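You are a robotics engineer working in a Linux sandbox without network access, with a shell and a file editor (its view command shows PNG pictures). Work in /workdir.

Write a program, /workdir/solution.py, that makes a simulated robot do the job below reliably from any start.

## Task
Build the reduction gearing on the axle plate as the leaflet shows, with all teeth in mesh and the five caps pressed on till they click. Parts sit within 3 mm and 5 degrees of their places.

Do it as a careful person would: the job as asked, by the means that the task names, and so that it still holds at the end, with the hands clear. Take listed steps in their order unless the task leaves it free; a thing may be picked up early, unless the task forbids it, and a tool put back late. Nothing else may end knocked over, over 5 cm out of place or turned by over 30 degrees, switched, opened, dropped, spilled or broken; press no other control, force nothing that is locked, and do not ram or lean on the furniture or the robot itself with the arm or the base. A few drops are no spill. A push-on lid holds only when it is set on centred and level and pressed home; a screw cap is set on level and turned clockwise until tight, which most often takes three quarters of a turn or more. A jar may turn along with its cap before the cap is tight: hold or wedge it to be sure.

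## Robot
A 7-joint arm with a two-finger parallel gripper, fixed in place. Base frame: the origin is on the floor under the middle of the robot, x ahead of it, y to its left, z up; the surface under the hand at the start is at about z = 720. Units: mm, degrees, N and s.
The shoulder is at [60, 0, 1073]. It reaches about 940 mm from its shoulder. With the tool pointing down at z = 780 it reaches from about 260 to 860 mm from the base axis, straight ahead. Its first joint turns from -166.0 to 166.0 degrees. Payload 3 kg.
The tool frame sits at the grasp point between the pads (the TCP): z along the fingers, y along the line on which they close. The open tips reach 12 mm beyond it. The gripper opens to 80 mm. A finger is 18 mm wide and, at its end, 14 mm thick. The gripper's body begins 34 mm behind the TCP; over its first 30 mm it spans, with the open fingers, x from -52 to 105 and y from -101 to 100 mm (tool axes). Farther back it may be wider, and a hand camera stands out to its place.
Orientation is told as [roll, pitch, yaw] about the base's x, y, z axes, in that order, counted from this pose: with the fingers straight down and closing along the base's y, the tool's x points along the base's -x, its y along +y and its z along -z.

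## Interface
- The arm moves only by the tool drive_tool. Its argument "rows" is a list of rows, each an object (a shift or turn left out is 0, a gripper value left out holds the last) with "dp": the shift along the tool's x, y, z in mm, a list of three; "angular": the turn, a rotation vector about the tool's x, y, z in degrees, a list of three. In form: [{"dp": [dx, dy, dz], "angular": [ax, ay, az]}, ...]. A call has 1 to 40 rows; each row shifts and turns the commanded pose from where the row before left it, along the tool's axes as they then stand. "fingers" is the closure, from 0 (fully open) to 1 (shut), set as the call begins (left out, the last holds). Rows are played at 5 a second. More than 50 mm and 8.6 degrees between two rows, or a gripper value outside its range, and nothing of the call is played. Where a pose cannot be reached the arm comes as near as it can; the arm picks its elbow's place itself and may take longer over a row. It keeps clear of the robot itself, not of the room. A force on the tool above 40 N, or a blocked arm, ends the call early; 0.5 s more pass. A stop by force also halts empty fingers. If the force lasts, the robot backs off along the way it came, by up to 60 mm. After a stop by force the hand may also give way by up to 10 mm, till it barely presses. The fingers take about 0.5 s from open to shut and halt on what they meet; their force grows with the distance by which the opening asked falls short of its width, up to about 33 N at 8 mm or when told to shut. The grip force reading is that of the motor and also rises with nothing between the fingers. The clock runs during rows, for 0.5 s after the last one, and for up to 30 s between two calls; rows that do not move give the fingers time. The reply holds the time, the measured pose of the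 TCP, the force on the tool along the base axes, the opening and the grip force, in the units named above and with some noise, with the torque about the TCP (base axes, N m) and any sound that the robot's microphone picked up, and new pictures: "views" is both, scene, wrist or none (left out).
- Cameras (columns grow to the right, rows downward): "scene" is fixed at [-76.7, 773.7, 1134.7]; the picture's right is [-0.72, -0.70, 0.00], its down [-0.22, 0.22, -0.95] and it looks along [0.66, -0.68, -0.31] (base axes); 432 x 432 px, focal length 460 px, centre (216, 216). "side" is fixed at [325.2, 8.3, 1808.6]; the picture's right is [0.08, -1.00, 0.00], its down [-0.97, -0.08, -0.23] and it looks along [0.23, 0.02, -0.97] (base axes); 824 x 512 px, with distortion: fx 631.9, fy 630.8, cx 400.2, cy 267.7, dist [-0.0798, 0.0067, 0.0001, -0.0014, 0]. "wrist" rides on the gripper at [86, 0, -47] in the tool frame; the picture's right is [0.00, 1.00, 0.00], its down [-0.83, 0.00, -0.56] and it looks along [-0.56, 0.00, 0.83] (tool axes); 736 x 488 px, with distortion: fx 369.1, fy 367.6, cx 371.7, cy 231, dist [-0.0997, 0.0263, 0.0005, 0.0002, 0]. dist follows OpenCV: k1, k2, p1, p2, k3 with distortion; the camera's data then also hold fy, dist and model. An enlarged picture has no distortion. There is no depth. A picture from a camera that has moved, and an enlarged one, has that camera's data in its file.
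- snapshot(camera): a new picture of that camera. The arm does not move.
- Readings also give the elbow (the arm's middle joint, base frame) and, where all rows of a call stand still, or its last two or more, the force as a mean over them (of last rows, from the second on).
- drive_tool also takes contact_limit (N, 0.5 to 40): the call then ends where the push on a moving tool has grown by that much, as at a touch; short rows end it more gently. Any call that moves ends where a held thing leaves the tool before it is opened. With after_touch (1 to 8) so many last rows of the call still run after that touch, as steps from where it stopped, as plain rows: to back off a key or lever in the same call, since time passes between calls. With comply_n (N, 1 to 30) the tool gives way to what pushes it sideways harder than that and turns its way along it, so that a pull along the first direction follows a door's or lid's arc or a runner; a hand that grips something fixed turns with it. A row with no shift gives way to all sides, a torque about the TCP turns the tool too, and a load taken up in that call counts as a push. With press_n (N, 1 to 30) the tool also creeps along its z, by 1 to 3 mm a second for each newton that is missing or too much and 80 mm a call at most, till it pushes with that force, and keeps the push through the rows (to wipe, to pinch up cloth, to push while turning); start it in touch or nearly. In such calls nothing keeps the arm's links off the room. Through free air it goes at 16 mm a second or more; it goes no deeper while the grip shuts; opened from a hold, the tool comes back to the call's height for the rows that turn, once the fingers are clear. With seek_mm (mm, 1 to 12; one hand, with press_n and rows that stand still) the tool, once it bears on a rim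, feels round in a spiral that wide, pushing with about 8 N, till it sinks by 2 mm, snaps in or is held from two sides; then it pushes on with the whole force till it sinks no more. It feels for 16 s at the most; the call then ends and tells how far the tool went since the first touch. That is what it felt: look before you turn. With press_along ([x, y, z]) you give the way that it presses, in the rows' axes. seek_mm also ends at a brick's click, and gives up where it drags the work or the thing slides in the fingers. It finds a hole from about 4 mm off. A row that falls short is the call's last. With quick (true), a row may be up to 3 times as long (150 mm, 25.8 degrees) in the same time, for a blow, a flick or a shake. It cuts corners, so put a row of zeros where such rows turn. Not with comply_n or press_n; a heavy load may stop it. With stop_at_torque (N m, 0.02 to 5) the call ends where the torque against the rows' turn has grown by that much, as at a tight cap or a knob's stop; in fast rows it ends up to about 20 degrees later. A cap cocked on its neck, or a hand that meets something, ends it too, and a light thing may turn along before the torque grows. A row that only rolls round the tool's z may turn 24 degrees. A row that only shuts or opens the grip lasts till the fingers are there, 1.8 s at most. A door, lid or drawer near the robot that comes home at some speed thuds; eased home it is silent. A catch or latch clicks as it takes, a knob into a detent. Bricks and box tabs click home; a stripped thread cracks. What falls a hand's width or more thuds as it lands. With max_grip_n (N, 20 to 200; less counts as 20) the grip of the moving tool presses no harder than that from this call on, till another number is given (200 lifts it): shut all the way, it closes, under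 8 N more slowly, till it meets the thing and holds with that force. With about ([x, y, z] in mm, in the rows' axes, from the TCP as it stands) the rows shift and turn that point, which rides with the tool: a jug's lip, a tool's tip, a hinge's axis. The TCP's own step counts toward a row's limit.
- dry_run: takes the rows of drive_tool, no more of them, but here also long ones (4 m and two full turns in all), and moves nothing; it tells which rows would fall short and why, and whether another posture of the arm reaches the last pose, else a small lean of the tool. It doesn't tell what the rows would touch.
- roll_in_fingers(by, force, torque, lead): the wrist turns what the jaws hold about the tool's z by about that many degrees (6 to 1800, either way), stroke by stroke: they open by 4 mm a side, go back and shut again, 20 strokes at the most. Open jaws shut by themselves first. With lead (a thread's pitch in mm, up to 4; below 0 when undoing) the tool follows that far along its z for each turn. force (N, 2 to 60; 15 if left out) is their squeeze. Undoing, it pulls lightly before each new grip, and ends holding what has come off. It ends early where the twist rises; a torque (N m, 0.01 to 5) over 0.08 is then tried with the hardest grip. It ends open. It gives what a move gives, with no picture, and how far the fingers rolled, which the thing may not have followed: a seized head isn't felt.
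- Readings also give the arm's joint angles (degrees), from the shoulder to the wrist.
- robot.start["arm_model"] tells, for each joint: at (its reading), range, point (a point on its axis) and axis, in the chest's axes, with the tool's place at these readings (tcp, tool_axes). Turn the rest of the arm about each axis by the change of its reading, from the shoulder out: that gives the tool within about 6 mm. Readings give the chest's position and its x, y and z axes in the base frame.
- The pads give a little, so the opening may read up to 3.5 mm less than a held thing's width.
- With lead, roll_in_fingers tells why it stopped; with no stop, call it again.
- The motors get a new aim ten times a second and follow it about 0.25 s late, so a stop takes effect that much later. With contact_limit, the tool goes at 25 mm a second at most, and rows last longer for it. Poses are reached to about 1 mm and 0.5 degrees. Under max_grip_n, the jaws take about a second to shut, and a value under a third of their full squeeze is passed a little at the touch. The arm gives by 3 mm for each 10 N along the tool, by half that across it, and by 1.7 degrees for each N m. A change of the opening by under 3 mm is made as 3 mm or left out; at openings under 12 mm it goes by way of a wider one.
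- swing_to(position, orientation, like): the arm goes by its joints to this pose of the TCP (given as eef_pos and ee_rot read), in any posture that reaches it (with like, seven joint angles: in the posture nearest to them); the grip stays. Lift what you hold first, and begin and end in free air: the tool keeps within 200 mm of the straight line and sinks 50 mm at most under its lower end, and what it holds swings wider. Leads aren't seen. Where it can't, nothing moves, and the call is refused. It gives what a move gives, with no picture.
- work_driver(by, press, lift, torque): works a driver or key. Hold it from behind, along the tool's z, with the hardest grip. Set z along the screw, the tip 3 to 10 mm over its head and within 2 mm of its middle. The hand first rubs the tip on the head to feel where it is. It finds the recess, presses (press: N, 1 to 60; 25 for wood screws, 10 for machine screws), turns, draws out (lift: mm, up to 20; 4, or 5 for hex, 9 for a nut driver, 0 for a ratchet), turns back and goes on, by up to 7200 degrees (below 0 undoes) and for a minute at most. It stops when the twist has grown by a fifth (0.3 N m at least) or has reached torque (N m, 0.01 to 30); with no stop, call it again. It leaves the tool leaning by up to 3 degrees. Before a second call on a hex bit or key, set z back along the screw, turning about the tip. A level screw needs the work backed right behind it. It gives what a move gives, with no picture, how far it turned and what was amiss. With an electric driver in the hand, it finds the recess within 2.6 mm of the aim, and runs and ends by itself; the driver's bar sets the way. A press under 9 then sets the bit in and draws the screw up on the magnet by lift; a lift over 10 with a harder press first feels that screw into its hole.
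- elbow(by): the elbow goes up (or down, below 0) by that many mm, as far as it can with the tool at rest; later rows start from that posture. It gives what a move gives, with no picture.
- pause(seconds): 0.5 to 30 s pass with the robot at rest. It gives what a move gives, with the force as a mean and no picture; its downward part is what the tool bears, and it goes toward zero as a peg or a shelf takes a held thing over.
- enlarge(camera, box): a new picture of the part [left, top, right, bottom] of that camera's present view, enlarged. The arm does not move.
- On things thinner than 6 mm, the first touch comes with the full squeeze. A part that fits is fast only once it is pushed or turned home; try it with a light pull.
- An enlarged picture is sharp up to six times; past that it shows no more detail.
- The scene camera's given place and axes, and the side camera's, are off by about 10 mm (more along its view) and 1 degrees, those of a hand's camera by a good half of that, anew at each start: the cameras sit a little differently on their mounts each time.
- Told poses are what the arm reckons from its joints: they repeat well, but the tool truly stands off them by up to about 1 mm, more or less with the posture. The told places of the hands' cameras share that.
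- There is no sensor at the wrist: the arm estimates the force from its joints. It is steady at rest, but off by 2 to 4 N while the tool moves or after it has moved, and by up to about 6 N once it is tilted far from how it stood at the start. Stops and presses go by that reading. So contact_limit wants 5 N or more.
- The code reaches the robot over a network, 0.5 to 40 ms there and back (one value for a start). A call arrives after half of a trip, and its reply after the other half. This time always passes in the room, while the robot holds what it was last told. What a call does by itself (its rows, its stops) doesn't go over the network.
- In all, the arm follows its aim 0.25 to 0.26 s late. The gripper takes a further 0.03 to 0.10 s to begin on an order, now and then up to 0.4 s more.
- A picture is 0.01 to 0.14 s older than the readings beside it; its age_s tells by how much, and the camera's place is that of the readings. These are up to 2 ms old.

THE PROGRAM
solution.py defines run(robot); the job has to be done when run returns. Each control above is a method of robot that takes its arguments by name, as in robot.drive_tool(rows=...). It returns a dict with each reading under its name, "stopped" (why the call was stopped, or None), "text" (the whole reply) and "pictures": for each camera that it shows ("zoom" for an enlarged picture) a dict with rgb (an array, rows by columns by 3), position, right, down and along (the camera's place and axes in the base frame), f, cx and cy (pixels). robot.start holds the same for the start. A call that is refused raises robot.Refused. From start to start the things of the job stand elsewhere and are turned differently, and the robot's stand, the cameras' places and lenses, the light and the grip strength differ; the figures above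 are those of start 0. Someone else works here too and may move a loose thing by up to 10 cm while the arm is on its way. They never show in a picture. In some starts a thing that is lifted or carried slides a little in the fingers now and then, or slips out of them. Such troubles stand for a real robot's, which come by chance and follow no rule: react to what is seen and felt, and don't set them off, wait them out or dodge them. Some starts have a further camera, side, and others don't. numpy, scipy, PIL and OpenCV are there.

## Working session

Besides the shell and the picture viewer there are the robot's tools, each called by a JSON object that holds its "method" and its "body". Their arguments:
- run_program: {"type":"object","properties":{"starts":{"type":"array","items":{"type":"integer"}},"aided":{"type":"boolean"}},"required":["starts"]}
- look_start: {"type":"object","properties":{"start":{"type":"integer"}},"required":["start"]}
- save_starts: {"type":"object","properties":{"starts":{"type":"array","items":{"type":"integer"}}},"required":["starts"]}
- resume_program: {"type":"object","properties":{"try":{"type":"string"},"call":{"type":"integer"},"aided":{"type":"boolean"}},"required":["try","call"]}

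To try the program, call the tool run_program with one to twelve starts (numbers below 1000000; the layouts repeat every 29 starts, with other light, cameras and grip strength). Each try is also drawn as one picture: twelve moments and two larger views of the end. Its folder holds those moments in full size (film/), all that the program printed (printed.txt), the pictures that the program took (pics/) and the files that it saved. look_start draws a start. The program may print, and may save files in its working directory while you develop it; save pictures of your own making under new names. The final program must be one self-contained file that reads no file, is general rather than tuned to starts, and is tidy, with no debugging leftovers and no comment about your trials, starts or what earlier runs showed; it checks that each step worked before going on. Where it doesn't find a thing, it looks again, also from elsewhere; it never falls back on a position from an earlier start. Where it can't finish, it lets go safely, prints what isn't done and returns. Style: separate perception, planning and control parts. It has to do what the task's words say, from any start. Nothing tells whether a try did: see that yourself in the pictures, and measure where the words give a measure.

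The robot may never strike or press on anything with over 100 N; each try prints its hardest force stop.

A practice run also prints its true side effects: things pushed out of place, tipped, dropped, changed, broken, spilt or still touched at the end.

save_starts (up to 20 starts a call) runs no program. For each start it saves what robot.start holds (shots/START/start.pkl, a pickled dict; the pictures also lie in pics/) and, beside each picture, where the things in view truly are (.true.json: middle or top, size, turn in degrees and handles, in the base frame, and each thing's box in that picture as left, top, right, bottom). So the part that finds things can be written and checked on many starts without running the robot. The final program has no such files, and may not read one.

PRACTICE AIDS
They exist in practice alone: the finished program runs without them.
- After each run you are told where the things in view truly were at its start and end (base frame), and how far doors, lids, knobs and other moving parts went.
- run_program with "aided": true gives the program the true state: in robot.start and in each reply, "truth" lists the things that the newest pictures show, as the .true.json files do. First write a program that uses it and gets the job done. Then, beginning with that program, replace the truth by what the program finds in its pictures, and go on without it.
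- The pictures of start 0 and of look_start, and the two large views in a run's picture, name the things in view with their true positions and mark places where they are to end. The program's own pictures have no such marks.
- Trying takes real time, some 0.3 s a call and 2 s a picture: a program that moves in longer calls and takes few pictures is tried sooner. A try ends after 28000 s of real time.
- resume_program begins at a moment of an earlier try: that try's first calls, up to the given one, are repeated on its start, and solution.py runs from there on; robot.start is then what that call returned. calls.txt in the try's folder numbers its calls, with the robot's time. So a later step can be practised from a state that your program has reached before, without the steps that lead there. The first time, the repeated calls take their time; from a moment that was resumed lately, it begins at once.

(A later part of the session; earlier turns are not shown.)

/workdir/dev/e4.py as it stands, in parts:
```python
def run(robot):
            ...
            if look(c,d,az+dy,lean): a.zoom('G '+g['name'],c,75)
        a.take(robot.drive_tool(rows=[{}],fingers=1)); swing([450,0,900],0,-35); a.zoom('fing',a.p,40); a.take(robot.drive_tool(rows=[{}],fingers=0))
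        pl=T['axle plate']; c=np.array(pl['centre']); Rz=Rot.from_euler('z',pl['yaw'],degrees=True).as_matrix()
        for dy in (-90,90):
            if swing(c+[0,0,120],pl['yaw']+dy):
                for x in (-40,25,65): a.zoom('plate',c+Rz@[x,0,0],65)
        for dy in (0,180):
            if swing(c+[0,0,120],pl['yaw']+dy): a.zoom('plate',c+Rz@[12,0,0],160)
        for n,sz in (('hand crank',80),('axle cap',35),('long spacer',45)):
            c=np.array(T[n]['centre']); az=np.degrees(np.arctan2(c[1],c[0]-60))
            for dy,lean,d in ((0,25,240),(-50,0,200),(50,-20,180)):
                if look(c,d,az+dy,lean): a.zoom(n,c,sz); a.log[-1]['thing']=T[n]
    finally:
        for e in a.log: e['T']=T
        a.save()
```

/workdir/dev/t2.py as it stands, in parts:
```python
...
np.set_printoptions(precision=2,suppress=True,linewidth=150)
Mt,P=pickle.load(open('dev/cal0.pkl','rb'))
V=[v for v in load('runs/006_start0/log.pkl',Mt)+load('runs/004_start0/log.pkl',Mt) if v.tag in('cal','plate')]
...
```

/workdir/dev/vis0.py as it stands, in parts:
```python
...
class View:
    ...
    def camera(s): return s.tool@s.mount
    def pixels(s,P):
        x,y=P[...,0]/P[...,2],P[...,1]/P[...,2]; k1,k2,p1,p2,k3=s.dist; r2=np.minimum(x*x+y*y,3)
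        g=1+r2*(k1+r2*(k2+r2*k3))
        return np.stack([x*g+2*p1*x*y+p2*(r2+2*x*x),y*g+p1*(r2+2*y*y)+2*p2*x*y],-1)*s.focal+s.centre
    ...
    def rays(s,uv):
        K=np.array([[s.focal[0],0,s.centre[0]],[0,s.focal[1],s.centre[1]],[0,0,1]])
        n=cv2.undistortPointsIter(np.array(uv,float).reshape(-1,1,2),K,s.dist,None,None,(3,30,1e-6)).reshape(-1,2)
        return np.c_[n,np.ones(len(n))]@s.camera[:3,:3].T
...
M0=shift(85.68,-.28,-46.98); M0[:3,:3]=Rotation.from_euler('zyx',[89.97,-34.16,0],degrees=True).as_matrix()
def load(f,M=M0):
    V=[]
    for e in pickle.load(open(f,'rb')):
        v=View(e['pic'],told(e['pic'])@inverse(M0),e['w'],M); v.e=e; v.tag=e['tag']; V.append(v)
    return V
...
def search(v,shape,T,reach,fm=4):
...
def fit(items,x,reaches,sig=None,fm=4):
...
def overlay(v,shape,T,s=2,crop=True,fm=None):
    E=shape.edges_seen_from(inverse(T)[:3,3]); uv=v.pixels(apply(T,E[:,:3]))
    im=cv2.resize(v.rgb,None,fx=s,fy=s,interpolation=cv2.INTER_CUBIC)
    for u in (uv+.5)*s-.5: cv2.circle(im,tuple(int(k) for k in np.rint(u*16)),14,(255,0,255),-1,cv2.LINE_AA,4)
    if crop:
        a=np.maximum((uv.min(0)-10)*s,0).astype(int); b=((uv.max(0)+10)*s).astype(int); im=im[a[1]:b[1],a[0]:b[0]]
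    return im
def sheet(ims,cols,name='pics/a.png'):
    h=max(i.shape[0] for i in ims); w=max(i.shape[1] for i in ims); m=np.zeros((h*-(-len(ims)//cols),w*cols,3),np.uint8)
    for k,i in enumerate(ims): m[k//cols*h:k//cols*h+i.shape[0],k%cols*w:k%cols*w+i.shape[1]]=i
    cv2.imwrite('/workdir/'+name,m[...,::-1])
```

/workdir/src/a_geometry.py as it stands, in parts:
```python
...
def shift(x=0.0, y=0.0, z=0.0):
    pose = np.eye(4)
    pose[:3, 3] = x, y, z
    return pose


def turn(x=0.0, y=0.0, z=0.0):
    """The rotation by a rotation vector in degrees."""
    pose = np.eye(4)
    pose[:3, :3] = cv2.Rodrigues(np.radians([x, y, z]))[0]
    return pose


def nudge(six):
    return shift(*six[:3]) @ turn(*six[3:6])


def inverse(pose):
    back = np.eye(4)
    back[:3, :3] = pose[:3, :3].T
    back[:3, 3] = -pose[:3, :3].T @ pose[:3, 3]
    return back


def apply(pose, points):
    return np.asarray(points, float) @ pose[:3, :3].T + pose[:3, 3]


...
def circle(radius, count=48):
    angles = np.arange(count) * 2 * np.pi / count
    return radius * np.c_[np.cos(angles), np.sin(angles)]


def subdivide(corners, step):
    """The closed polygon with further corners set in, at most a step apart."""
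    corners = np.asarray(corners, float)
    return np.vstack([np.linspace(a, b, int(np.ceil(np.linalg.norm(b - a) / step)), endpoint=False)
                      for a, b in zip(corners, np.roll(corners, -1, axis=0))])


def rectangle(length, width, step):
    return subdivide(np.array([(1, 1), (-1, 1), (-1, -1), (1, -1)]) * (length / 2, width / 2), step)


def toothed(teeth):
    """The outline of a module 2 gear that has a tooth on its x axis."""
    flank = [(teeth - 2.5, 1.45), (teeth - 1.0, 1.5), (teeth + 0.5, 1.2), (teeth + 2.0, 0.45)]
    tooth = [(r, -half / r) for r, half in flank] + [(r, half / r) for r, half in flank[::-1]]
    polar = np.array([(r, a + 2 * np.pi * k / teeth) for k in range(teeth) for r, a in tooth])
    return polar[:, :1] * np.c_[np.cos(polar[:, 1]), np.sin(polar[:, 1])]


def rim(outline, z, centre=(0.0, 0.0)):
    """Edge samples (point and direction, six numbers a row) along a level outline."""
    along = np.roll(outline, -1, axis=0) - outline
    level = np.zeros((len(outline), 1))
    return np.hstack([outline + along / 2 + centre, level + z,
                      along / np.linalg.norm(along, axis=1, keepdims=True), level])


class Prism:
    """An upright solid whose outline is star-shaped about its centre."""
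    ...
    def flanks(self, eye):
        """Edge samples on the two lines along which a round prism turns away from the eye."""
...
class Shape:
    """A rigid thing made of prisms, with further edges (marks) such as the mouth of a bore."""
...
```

View /workdir/pics/a.png

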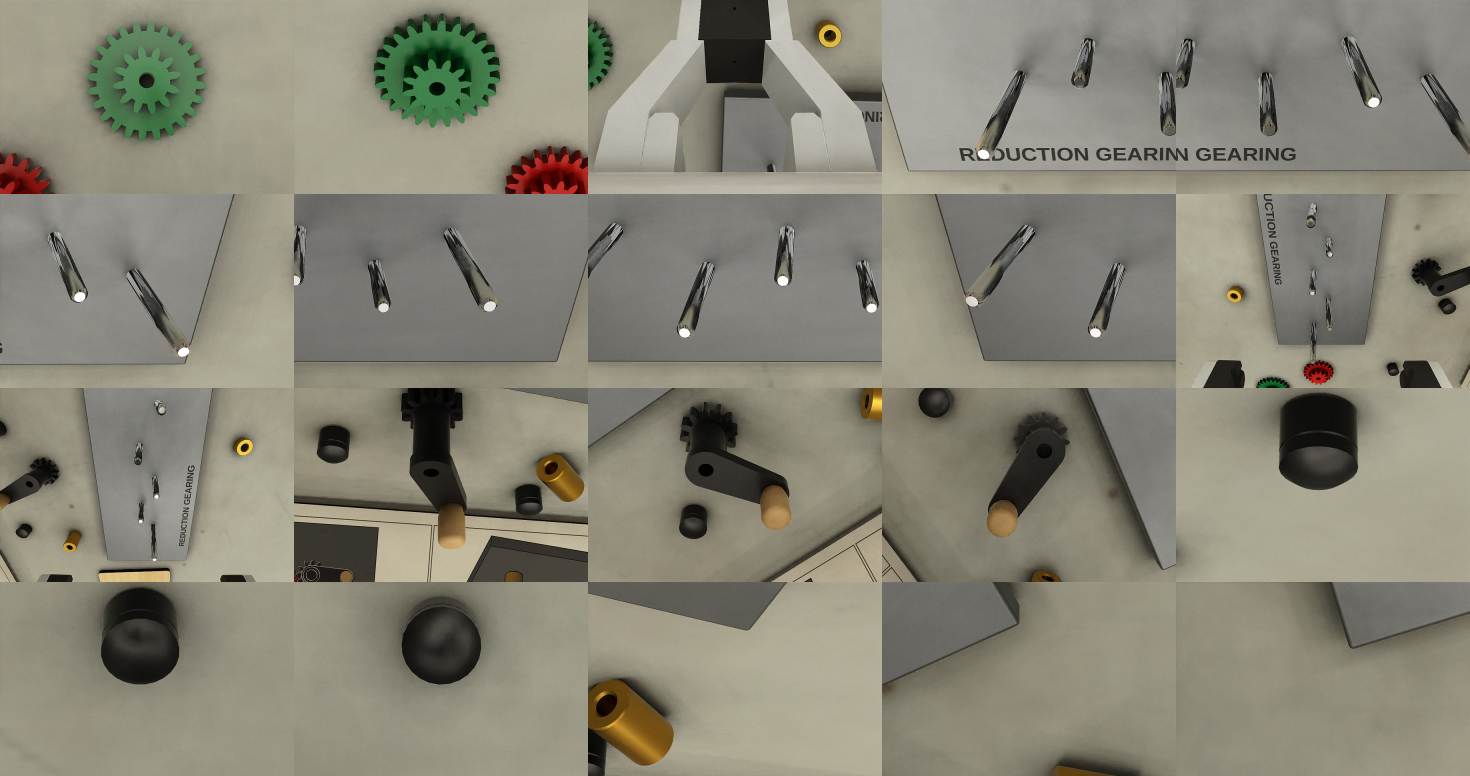

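View /workdir/runs/007_start8/film.png

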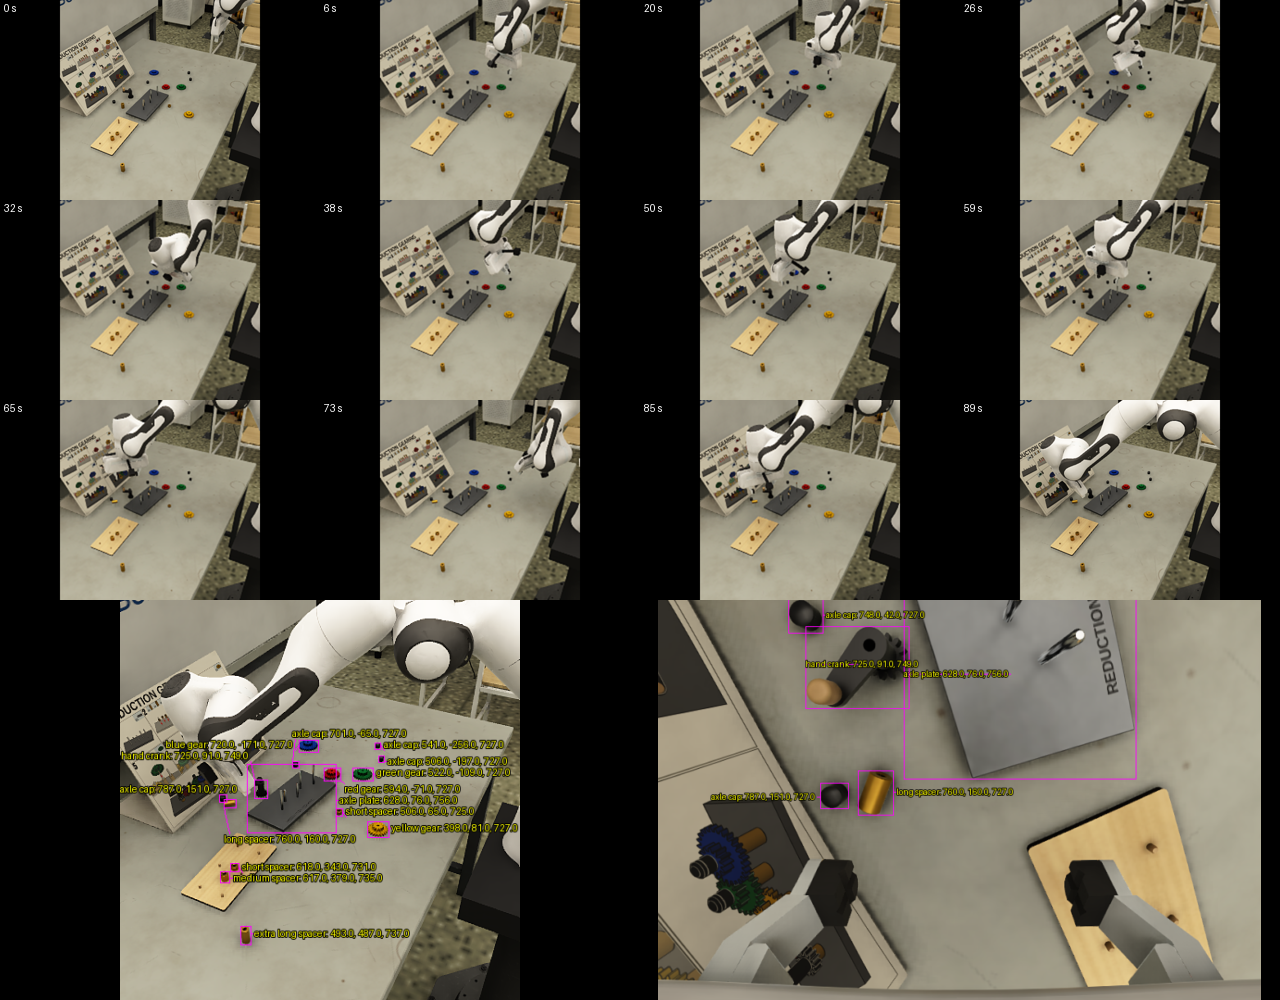

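```bash
cd /workdir; cat > dev/t4.py <<'E'
from vis0 import *
np.set_printoptions(precision=2,suppress=True,linewidth=150)
N={'red gear':20,'yellow gear':22,'green gear':24,'blue gear':26}
def gear(n,h=6): return Shape([Prism(toothed(n),0,h),Prism(toothed(12),h,15)],[rim(circle(3.2,24),15)])
ims=[]
for st in (0,8,12):
    V=[v for v in load(f'runs/007_start{st}/log.pkl') if v.tag[:2]=='G ']; name=V[0].tag[2:]; t=V[0].e['T'][name]; n=N[name]; sh=gear(n)
    Ts=[]
    for v in V:
        hsv=cv2.cvtColor(v.rgb,cv2.COLOR_RGB2HSV); k,l,s,c=cv2.connectedComponentsWithStats((hsv[...,1]>85).astype(np.uint8)); i=np.argmax(s[1:,4])+1
        depth=v.focal[0]*2*(n+2)/s[i,2]; d=v.rays([c[i]])[0]; X=v.camera[:3,3]+d*depth-[0,0,4.5]
        f=lambda x: inverse(v.camera)@shift(*(X+x[:3]))@turn(z=t['yaw']+x[3])
        x,M,r=fit([(v,sh,f)],np.zeros(4),[3,3,2,2,1,1,.5],fm=None)
        f6=lambda y: f(x)@nudge(y)
        y,M,r=fit([(v,sh,f6)],np.zeros(6),[.5,.5],fm=None)
        Ts.append(f(x))
    G=shift(*t['centre'][:2],720)@turn(z=t['yaw'])
    def mk(v): return lambda x: inverse(v.tool@M0@nudge(x[:6]))@shift(*x[6:9])@G@turn(*x[9:12])
    x=least_squares(lambda x:np.r_[np.concatenate([(mk(v)(x)-T)[:3,3] for v,T in zip(V,Ts)]),x[3:6],x[9:]*9],np.zeros(12),loss='soft_l1').x
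    for h in (6,7):
        items=[(v,gear(n,h),mk(v)) for v in V]
        x1,M,r=fit(items,x,[2,2,1,.7,.5],fm=None)
        print(st,h,x1,[round(float(np.median(abs(k)/m[4])),2) for k,m in zip(r,M)])
        if h==6: xx=x1
    x=xx
    for v in V:
        f=lambda y: inverse(v.tool@M0@nudge(x[:6]))@shift(*x[6:9]+y[:3])@G@turn(*x[9:12])@turn(z=y[3])
        y,M,r=fit([(v,sh,f)],np.zeros(4),[1,.5,.5],fm=None); print('   ',y,np.median(abs(r[0])).round(2),v.e['q'])
        if v is V[1] or v is V[6]: ims.append(overlay(v,sh,f(y),2))
    pickle.dump(M0@nudge(x[:6]),open(f'dev/cal{st}.pkl','wb'))
sheet(ims[:4],2)
E
python3 dev/t4.py
```

```text
0 6 [-0.96 -2.21 -1.26 -0.03 -0.22 -0.08 -0.29 -0.49  0.27 -0.05 -0.    0.1 ] [0.1, 0.13, 0.1, 0.11, 0.1, 0.14, 0.12, 0.1, 0.11, 0.1]
0 7 [-0.91 -2.51 -1.09 -0.16 -0.23 -0.24 -0.31 -0.54  0.07 -0.37  0.09  0.23] [0.18, 0.16, 0.17, 0.17, 0.16, 0.18, 0.11, 0.28, 0.1, 0.16]
    [0.07 0.27 0.68 0.  ] 0.62 [-9.8, 17.2, -7.4, 136.3, 4.7, 26.9, 86.7]
    [-0.13  0.08  0.55  0.03] 0.63 [-3.8, 17.5, -12.9, 136.5, 8.7, 26.6, -6.4]
    [-0.06 -0.23  0.54  0.  ] 0.64 [-29.6, 17.3, 11.0, 136.5, -7.3, 26.6, -84.8]
    [ 0.28 -0.09  0.54  0.02] 0.65 [-32.3, 17.5, 13.5, 136.5, -8.5, 26.7, -174.2]
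    [-0.01 -0.35  0.68 -0.05] 0.65 [-30.4, 17.3, 11.7, 136.6, -7.8, 26.6, -84.4]
    [-0.39  0.23  0.45  0.02] 0.63 [-3.3, 17.6, -13.5, 136.3, 8.9, 27.0, -6.4]
    [-0.05 -0.17  0.75  0.03] 0.72 [-17.0, 41.2, -0.9, 96.1, 0.6, 76.8, -0.5]
    [ 0.06  0.14 -0.09  0.08] 0.43 [-22.9, 13.1, 7.6, 159.0, 10.9, -12.3, -9.0]
    [-0.02 -0.08  0.78  0.02] 0.68 [21.9, 28.1, -26.8, 128.4, -32.7, 40.2, -47.3]
    [-0.63  0.16  0.97  0.02] 0.54 [-21.4, -7.5, 3.9, 151.4, 0.5, 36.0, -0.1]
8 6 [ -0.1   11.17 -10.6    1.28   0.39  -0.16  -0.58   0.58  -4.78   0.84  -0.07  -0.46] [0.21, 0.22, 0.21, 0.21, 0.23, 0.21, 0.11, 0.2, 0.12, 0.08]
8 7 [  0.    10.89 -10.79   1.18   0.37  -0.24  -0.57   0.51  -5.19   0.72   0.3   -0.41] [0.22, 0.22, 0.22, 0.21, 0.21, 0.22, 0.1, 0.22, 0.1, 0.17]
    [-0.39 -1.81 -4.2  -0.21] 1.21 [7.5, 14.4, -19.1, 142.3, 11.6, 24.3, 81.4]
    [ 1.94 -0.29 -4.05  0.03] 1.13 [2.0, 14.1, -14.0, 142.2, 8.2, 24.3, -5.8]
    [ 0.26  1.67 -3.63  0.27] 1.14 [-26.1, 13.9, 11.8, 142.2, -6.7, 24.3, -85.1]
    [-1.5   0.56 -3.41  0.07] 1.11 [-24.2, 13.8, 10.1, 142.4, -5.8, 23.9, -175.9]
    [ 0.1   1.36 -2.46  0.1 ] 1.17 [-25.6, 13.9, 11.3, 142.2, -6.6, 24.5, -85.5]
    [ 1.53 -0.2  -3.77  0.01] 1.14 [-0.1, 13.9, -12.1, 142.3, 7.3, 24.2, -5.4]
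    [ 0.07 -0.08  1.07  0.07] 0.51 [-12.9, 36.8, -0.4, 104.0, 0.1, 73.1, -0.2]
    [ 2.18 -0.44 -2.17 -0.15] 1.28 [-25.0, 11.0, 15.2, 163.9, 14.3, -15.1, -11.8]
    [0.01 0.03 0.86 0.03] 0.64 [18.1, 23.3, -17.9, 133.2, -41.1, 41.4, -40.4]
    [-0.05  0.02  0.1  -0.01] 0.5 [-20.0, -12.4, 7.1, 156.6, 2.4, 36.0, -1.8]
12 6 [ 0.09  4.89  8.37  0.92  0.09 -0.03 -1.04  0.61 -5.33 -0.38  0.95  0.19] [0.25, 0.25, 0.24, 0.27, 0.25, 0.24, 0.13, 0.22, 0.13, 0.09]
12 7 [ 0.12  4.7   8.2   0.83  0.09 -0.1  -1.08  0.64 -5.72 -0.73  1.24  0.19] [0.25, 0.23, 0.24, 0.26, 0.24, 0.22, 0.12, 0.25, 0.13, 0.17]
    [-0.29 -0.85 -1.5  -0.16] 1.62 [-0.1, 7.8, -22.9, 152.6, 9.0, 20.5, 83.6]
    [ 1.37 -0.64 -2.9  -0.05] 1.32 [-16.8, 7.2, -7.4, 152.8, 2.6, 20.0, -1.9]
    [ 0.83  1.2  -3.39  0.2 ] 1.51 [-32.3, 7.2, 7.1, 152.7, -3.0, 20.2, -87.8]
    [-1.11  0.31 -1.97  0.02] 1.56 [-42.9, 7.5, 16.9, 152.8, -6.7, 20.0, -175.1]
    [ 0.63  0.95 -2.4   0.17] 1.54 [-31.3, 7.1, 6.2, 152.8, -2.1, 20.2, -88.4]
    [ 1.51 -0.6  -3.6   0.04] 1.45 [-20.0, 7.1, -4.3, 153.0, 1.6, 19.7, -1.2]
    [-0.07  0.06  0.9  -0.04] 0.74 [-23.5, 29.4, -1.3, 117.5, 0.7, 67.1, -0.4]
    [-1.97  0.78  1.61 -0.13] 1.44 [-36.2, 6.6, 12.9, 173.6, 5.2, -20.1, -4.2]
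    [ 0.09  0.03  0.89 -0.04] 0.79 [17.4, 18.4, -26.6, 143.2, -41.8, 38.3, -36.7]
    [ 0.26 -0.12 -0.47  0.01] 0.67 [-50.7, -25.3, 30.3, 165.8, 20.3, 38.2, -14.4]
```

View /workdir/pics/a.png

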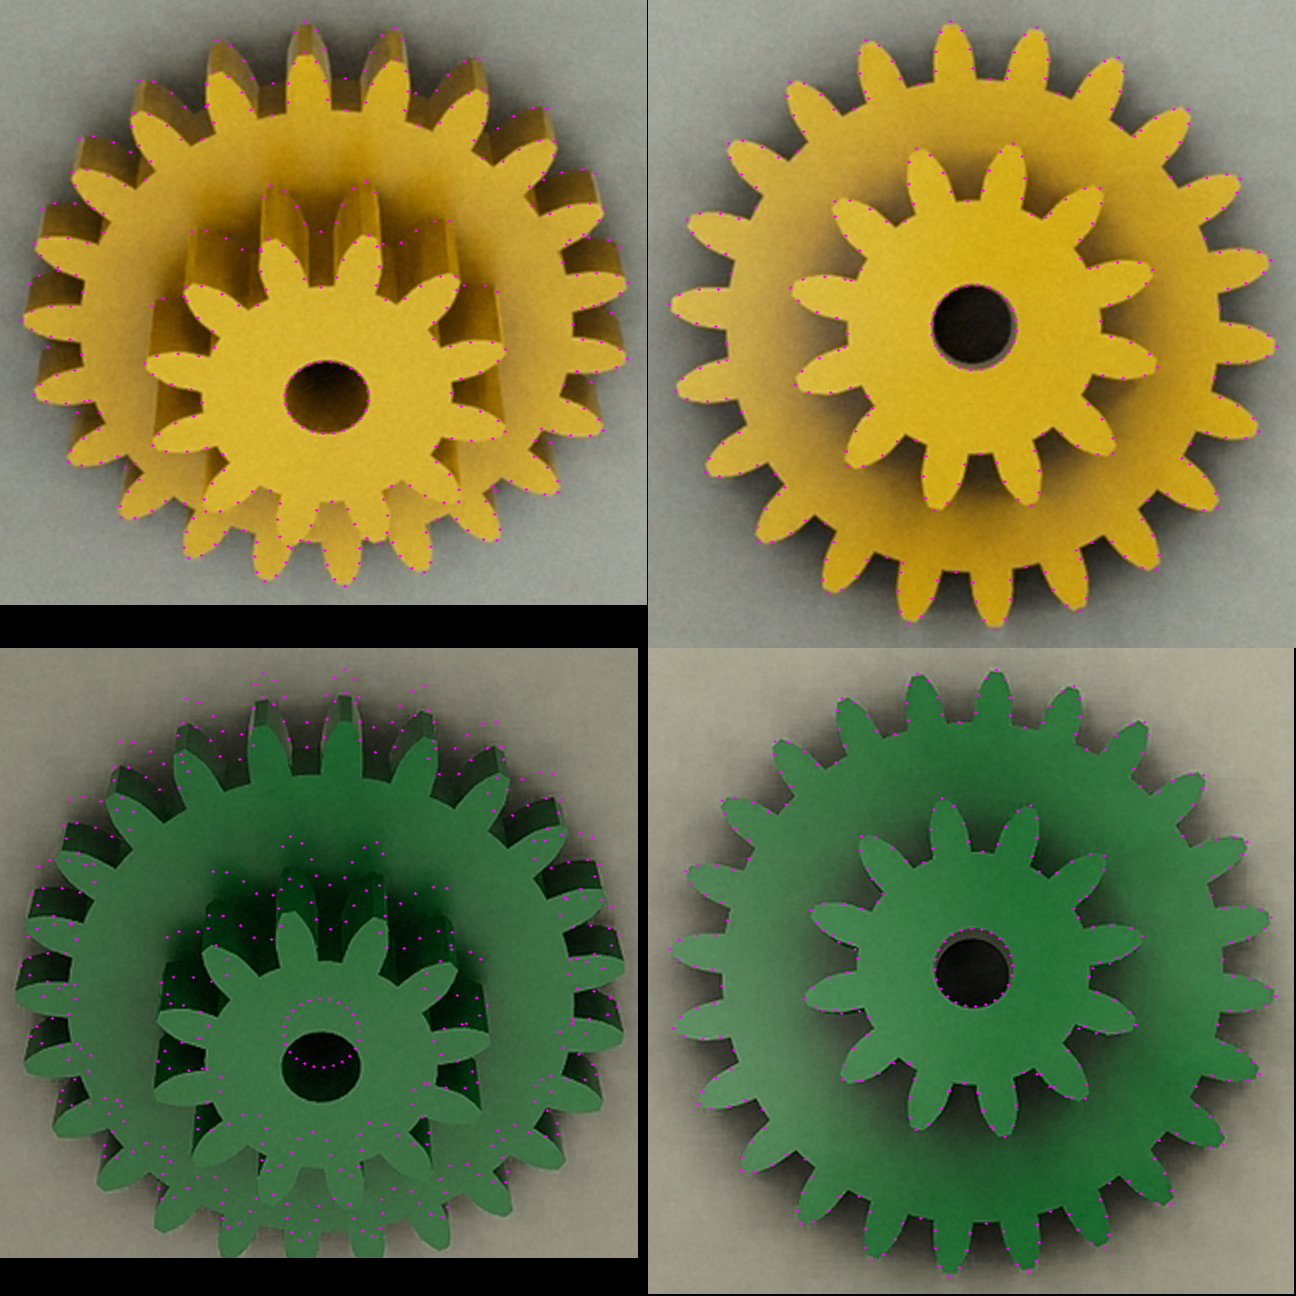

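```bash
cd /workdir; cat > dev/t5.py <<'E'
from vis0 import *
np.set_printoptions(precision=2,suppress=True,linewidth=150)
def gear(n,h=6): return Shape([Prism(toothed(n),0,h),Prism(toothed(12),h,15)],[rim(circle(3.2,24),15)])
Mt=pickle.load(open('dev/cal0.pkl','rb'))
A=load('runs/007_start0/log.pkl',Mt); V=[v for v in A if v.tag[:2]=='G ']; t=V[0].e['T']['yellow gear']
v=V[6]; f=lambda y: inverse(v.camera)@shift(t['centre'][0]+y[0],t['centre'][1]+y[1],720)@turn(z=t['yaw']+y[2])
y,M,r=fit([(v,gear(22),f)],np.zeros(3),[2,1,.5,.5],fm=None); T=f(y)
def samp(v,T,P):
    uv=v.pixels(apply(T,P)).astype(np.float32); return cv2.remap(v.rgb.astype(np.float32),uv[...,0],uv[...,1],cv2.INTER_LINEAR)
ims=[]
for n,z in ((22,6),(12,15)):
    X,Y=np.meshgrid(np.arange(n-4,n+3,.02),np.arange(-3,3,.02)); P=np.stack([X,Y,X*0+z],-1)
    im=np.mean([samp(v,T@turn(z=360*k/n),P) for k in range(n)],0); g=cv2.GaussianBlur(im[...,0],(0,0),2)
    for r in (-2.2,-1.5,-1,-.5,0,.5,1,1.5,1.8):
        c=np.gradient(g[:,int((r+4)/.02)]); print(n,r,round((np.argmin(c)-np.argmax(c))*.01,2),end=' | ')
    print('tip',np.argmin(np.gradient(g[150]))*.02-4,'root',np.argmin(np.gradient(g[30]))*.02-4)
# ortho views of crank, cap, spacer in part frames
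def grid(im,s,org,step=5):
    im=np.clip(255*(im/255)**.6,0,255).astype(np.uint8).copy()
    for k in range(0,2000,int(step*s)):
        cv2.line(im,(k,0),(k,2000),(0,255,255) if (k/s+org[0])%10==0 else (0,140,140),1); cv2.line(im,(0,k),(2000,k),(0,255,255) if (k/s+org[1])%10==0 else (0,140,140),1)
    return im
for v in A:
    if v.tag=='hand crank':
        t=v.e['thing']; G=shift(*t['centre'][:2],720)@turn(z=t['yaw'])@shift(12.5,0,0)
        hull=cv2.convexHull(np.vstack([circle(8)+[16,0],circle(7)-[16,0]]).astype(np.float32))[:,0].astype(float)
        sh=Shape([Prism(toothed(12),0,6),Prism(circle(8),6,36),Prism(subdivide(hull,2),36,42,(-16,0)),Prism(circle(6),42,58,(-32,0))],[rim(circle(3.2,24),42)])
        v.rgb=(255*(v.rgb/255)**.6).astype(np.uint8); ims.append(overlay(v,sh,inverse(v.camera)@G,2))
sheet(ims,3)
E
python3 dev/t5.py
```

```text
22 -2.2 1.67 | 22 -1.5 1.63 | 22 -1 1.59 | 22 -0.5 1.53 | 22 0 1.45 | 22 0.5 1.27 | 22 1 1.06 | 22 1.5 0.78 | 22 1.8 0.63 | tip 1.92 root -2.62
12 -2.2 1.59 | 12 -1.5 1.59 | 12 -1 1.58 | 12 -0.5 1.53 | 12 0 1.44 | 12 0.5 1.26 | 12 1 1.06 | 12 1.5 0.78 | 12 1.8 0.62 | tip 1.92 root -2.76
```

View /workdir/pics/a.png

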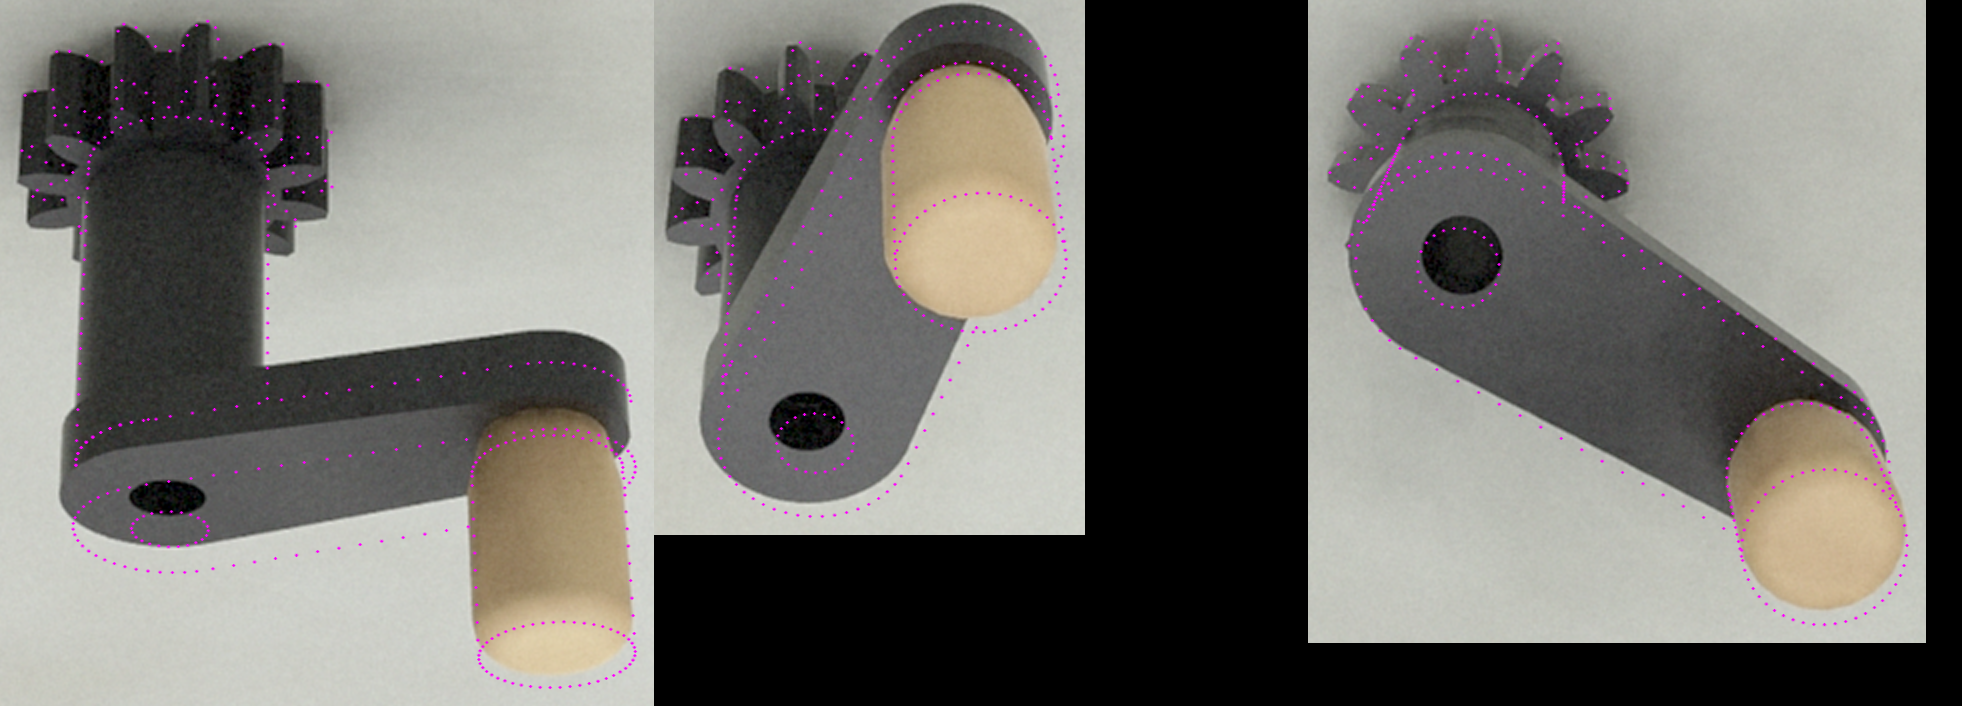

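```bash
cd /workdir; python3 - <<'E'
s=open('src/a_geometry.py').read()
s=s.replace("[(teeth - 2.5, 1.45), (teeth - 1.0, 1.5), (teeth + 0.5, 1.2), (teeth + 2.0, 0.45)]","[(teeth - 2.62, 1.62), (teeth - 0.7, 1.56), (teeth + 0.6, 1.24), (teeth + 1.93, 0.53)]")
open('src/a_geometry.py','w').write(s)
E
cat >> dev/vis0.py <<'E'
from scipy.spatial import cKDTree
def pfit(V,build,x,reaches,sig=3,fm=None):
    x=np.array(x,float); x0=x.copy()
    for reach in reaches:
        sh,G=build(x); M=[search(v,sh,inverse(v.camera)@G(i),reach,fm) for i,v in enumerate(V)]
        def alle(x):
            sh,G=build(x); o=[]
            for i,v in enumerate(V):
                T=inverse(v.camera)@G(i); o.append((T,np.vstack([sh.fixed_edges]+[p.flanks(inverse(T)[:3,3]) for p in sh.prisms])))
            return o
        def res(x):
            o=[]
            for v,m,(T,E) in zip(V,M,alle(x)):
                j=cKDTree(E[:,:3]).query(m[0])[1]; o.append(((v.pixels(apply(T,E[j,:3]))-m[1])*m[2]).sum(1)/m[4])
            return np.concatenate(o)
        w0=np.concatenate([m[3] for m in M])
        r=res(x); J=np.array([(res(x+1e-3*e)-r)/1e-3 for e in np.eye(len(x))]).T; J[np.abs(J)>8]=0; d=np.zeros(len(x))
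        for it in range(8):
            w=w0/(1+((r+J@d)/(reach/3*(2 if it<2 else 1)))**2)**2*25
            d=-np.linalg.solve(J.T@(J*w[:,None])+np.eye(len(x))/np.square(sig),J.T@(w*r)+(x-x0)/np.square(sig))
        x=x+d
    print('res',np.median(abs(res(x))[w0>.5]))
    return x
E
cat > dev/t6.py <<'E'
from vis0 import *
np.set_printoptions(precision=2,suppress=True,linewidth=150)
N={'red gear':20,'yellow gear':22,'green gear':24,'blue gear':26}
def gear(n,h=6,H=15): return Shape([Prism(toothed(n),0,h),Prism(toothed(12),h,H)],[rim(circle(3.2,24),H)])
ims=[];im2=[]
for st in (0,8,12):
    A=load(f'runs/007_start{st}/log.pkl')
    V=[v for v in A if v.tag[:2]=='G ']; name=V[0].tag[2:]; t=V[0].e['T'][name]; n=N[name]; sh=gear(n); U=[]
    for v in V:
        hsv=cv2.cvtColor(v.rgb,cv2.COLOR_RGB2HSV); k,l,s,c=cv2.connectedComponentsWithStats((hsv[...,1]>85).astype(np.uint8)); i=np.argmax(s[1:,4])+1
        r=s[i,2]/2/(n+2)*3; g=v.smooth.max(2); resp=cv2.GaussianBlur(g,(0,0),r*1.1)-cv2.GaussianBlur(g,(0,0),r*.6)
        yy,xx=np.mgrid[:488,:736]; resp[np.hypot(xx-c[i][0],yy-c[i][1])>3*r]=-99; U.append(np.unravel_index(np.argmax(resp),resp.shape)[::-1])
    G=shift(*t['centre'][:2],720)@turn(z=t['yaw'])
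    def mk(v): return lambda x: inverse(v.tool@M0@nudge(x[:6]))@shift(*x[6:9])@G@turn(*x[9:12])
    x=least_squares(lambda x:np.r_[np.concatenate([v.pixels(apply(mk(v)(x),[0,0,15]))-u for v,u in zip(V,U)]),x[3:6],x[9:]*9,x[8]*3],np.zeros(12),loss='soft_l1').x
    x,M,r=fit([(v,sh,mk(v)) for v in V],x,[1.5,1,1,.7,.5],fm=None)
    print(st,x,[round(float(np.median(abs(k)/m[4])),2) for k,m in zip(r,M)])
    Mt=M0@nudge(x[:6]); pickle.dump(Mt,open(f'dev/cal{st}.pkl','wb'))
    for v in A: v.mount=Mt
    Y=[fit([(v,sh,lambda y: inverse(v.camera)@shift(*x[6:9]+y[:3])@G@turn(*x[9:12])@turn(z=y[3]))],np.zeros(4),[1,.5,.5],fm=None)[0] for v in V]; print(np.array(Y).T)
    print('gear',pfit(V,lambda p:(gear(n,*p[:2]),lambda i:shift(*x[6:9]+p[2+3*i:5+3*i])@G@turn(*x[9:12])),[6,15]+[0]*3*len(V),[.7,.5,.4])[:2])
    V=[v for v in A if v.tag=='hand crank']; t=V[0].e['thing']; G=shift(*t['centre'][:2],720+x[8])@turn(z=t['yaw'])@shift(12.5,0,0)
    def crank(p):
        a=np.radians(np.linspace(-93,93,14)); c=np.c_[np.cos(a),np.sin(a)]; b=np.radians(np.linspace(93,267,12)); d=np.c_[np.cos(b),np.sin(b)]
        c=c*p[4]+[p[6]/2,0]; d=d*p[5]-[p[6]/2,0]; hull=np.vstack([c,np.linspace(c[-1],d[0],16)[1:-1],d,np.linspace(d[-1],c[0],16)[1:-1]])
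        return Shape([Prism(toothed(12),0,p[0]),Prism(circle(p[1]),p[0],p[2]),Prism(hull,p[2],p[3],(-p[6]/2,0)),Prism(circle(p[7]),p[8],p[9],(-p[6],0))],[rim(circle(p[10],24),p[3])]),lambda i:G@shift(p[11],p[12],0)@turn(z=p[13])
    p=pfit(V,crank,[9.1,8,33.2,39,8.5,7,32,6,42.2,56,3.2,0,0,0],[2,1.5,1,1,.6,.5]); print('crank',p)
    if st==0: ims+=[overlay(v,crank(p)[0],inverse(v.camera)@crank(p)[1](0),2) for v in V[:2]]
    V=[v for v in A if v.tag=='axle cap']; t=V[0].e['thing']; G=shift(*t['centre'][:2],720+x[8])
    cap=lambda p:(Shape([Prism(circle(p[0]),p[1],p[2])]),lambda i:G@shift(p[3],p[4],0))
    p=pfit(V,cap,[7.5,0,12.7,0,0],[2,1.5,1,1,.6,.5]); print('cap',p)
    if st==0: ims+=[overlay(v,cap(p)[0],inverse(v.camera)@cap(p)[1](0),2) for v in V[:2]]
    V=[v for v in A if v.tag=='long spacer']; t=V[0].e['thing']; G=shift(*t['centre'][:2],720+x[8])
    sp=lambda p:(Shape([Prism(circle(p[0]),p[1],p[2]),Prism(circle(p[5]),1,p[6])],[rim(circle(p[7],24),p[6]),rim(circle(p[8],24),p[6]-p[7]+p[8])]),lambda i:G@shift(p[3],p[4],0))
    if st!=8: p=pfit(V,sp,[8,.5,25.4,0,0,7.4,26,4.2,3.3],[2,1.5,1,.6,.4,.3]); print('spacer',p)
    if st==0: ims+=[overlay(v,sp(p)[0],inverse(v.camera)@sp(p)[1](0),2) for v in V[:2]]
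    V=[v for v in A if v.tag=='plate']; t=V[0].e['T']['axle plate']; G=shift(*t['centre'][:2],732+x[8])@turn(z=t['yaw'])
    top=Shape([],[rim(rectangle(220,110,3),0)])
    y,M,r=fit([(v,top,(lambda v:lambda y:inverse(v.camera)@G@shift(*y[:3])@turn(z=y[3]))(v)) for v in V],np.zeros(4),[3,2,1,1]); G=G@shift(*y[:3])@turn(z=y[3]); print('plate',y)
    def pl(p):
        q=p.reshape(5,3); return Shape([Prism(circle(3,16),0,h-1.2,(a,b)) for a,b,h in q],[rim(circle(2,16),h,(a,b)) for a,b,h in q]),lambda i:G
    p=[-55,-6,60.2,-26,8,36.2,5,-6.5,44.2,37,10,52.2,71,-6,60.2]
    if st==0: im2+=[overlay(v,pl(np.array(p))[0],inverse(v.camera)@G,1,False) for v in V[:4]]
sheet(ims,3); sheet(im2,2,'pics/b.png')
E
python3 dev/t6.py
```

```text
Traceback (most recent call last):
  File "/workdir/dev/t6.py", line 12, in <module>
    yy,xx=np.mgrid[:488,:736]; resp[np.hypot(xx-c[i][0],yy-c[i][1])>3*r]=-99; U.append(np.unravel_index(np.argmax(resp),resp.shape)[::-1])
                               ~~~~^^^^^^^^^^^^^^^^^^^^^^^^^^^^^^^^^^^^^
IndexError: boolean index did not match indexed array along axis 0; size of axis is 486 but size of corresponding boolean axis is 488
```

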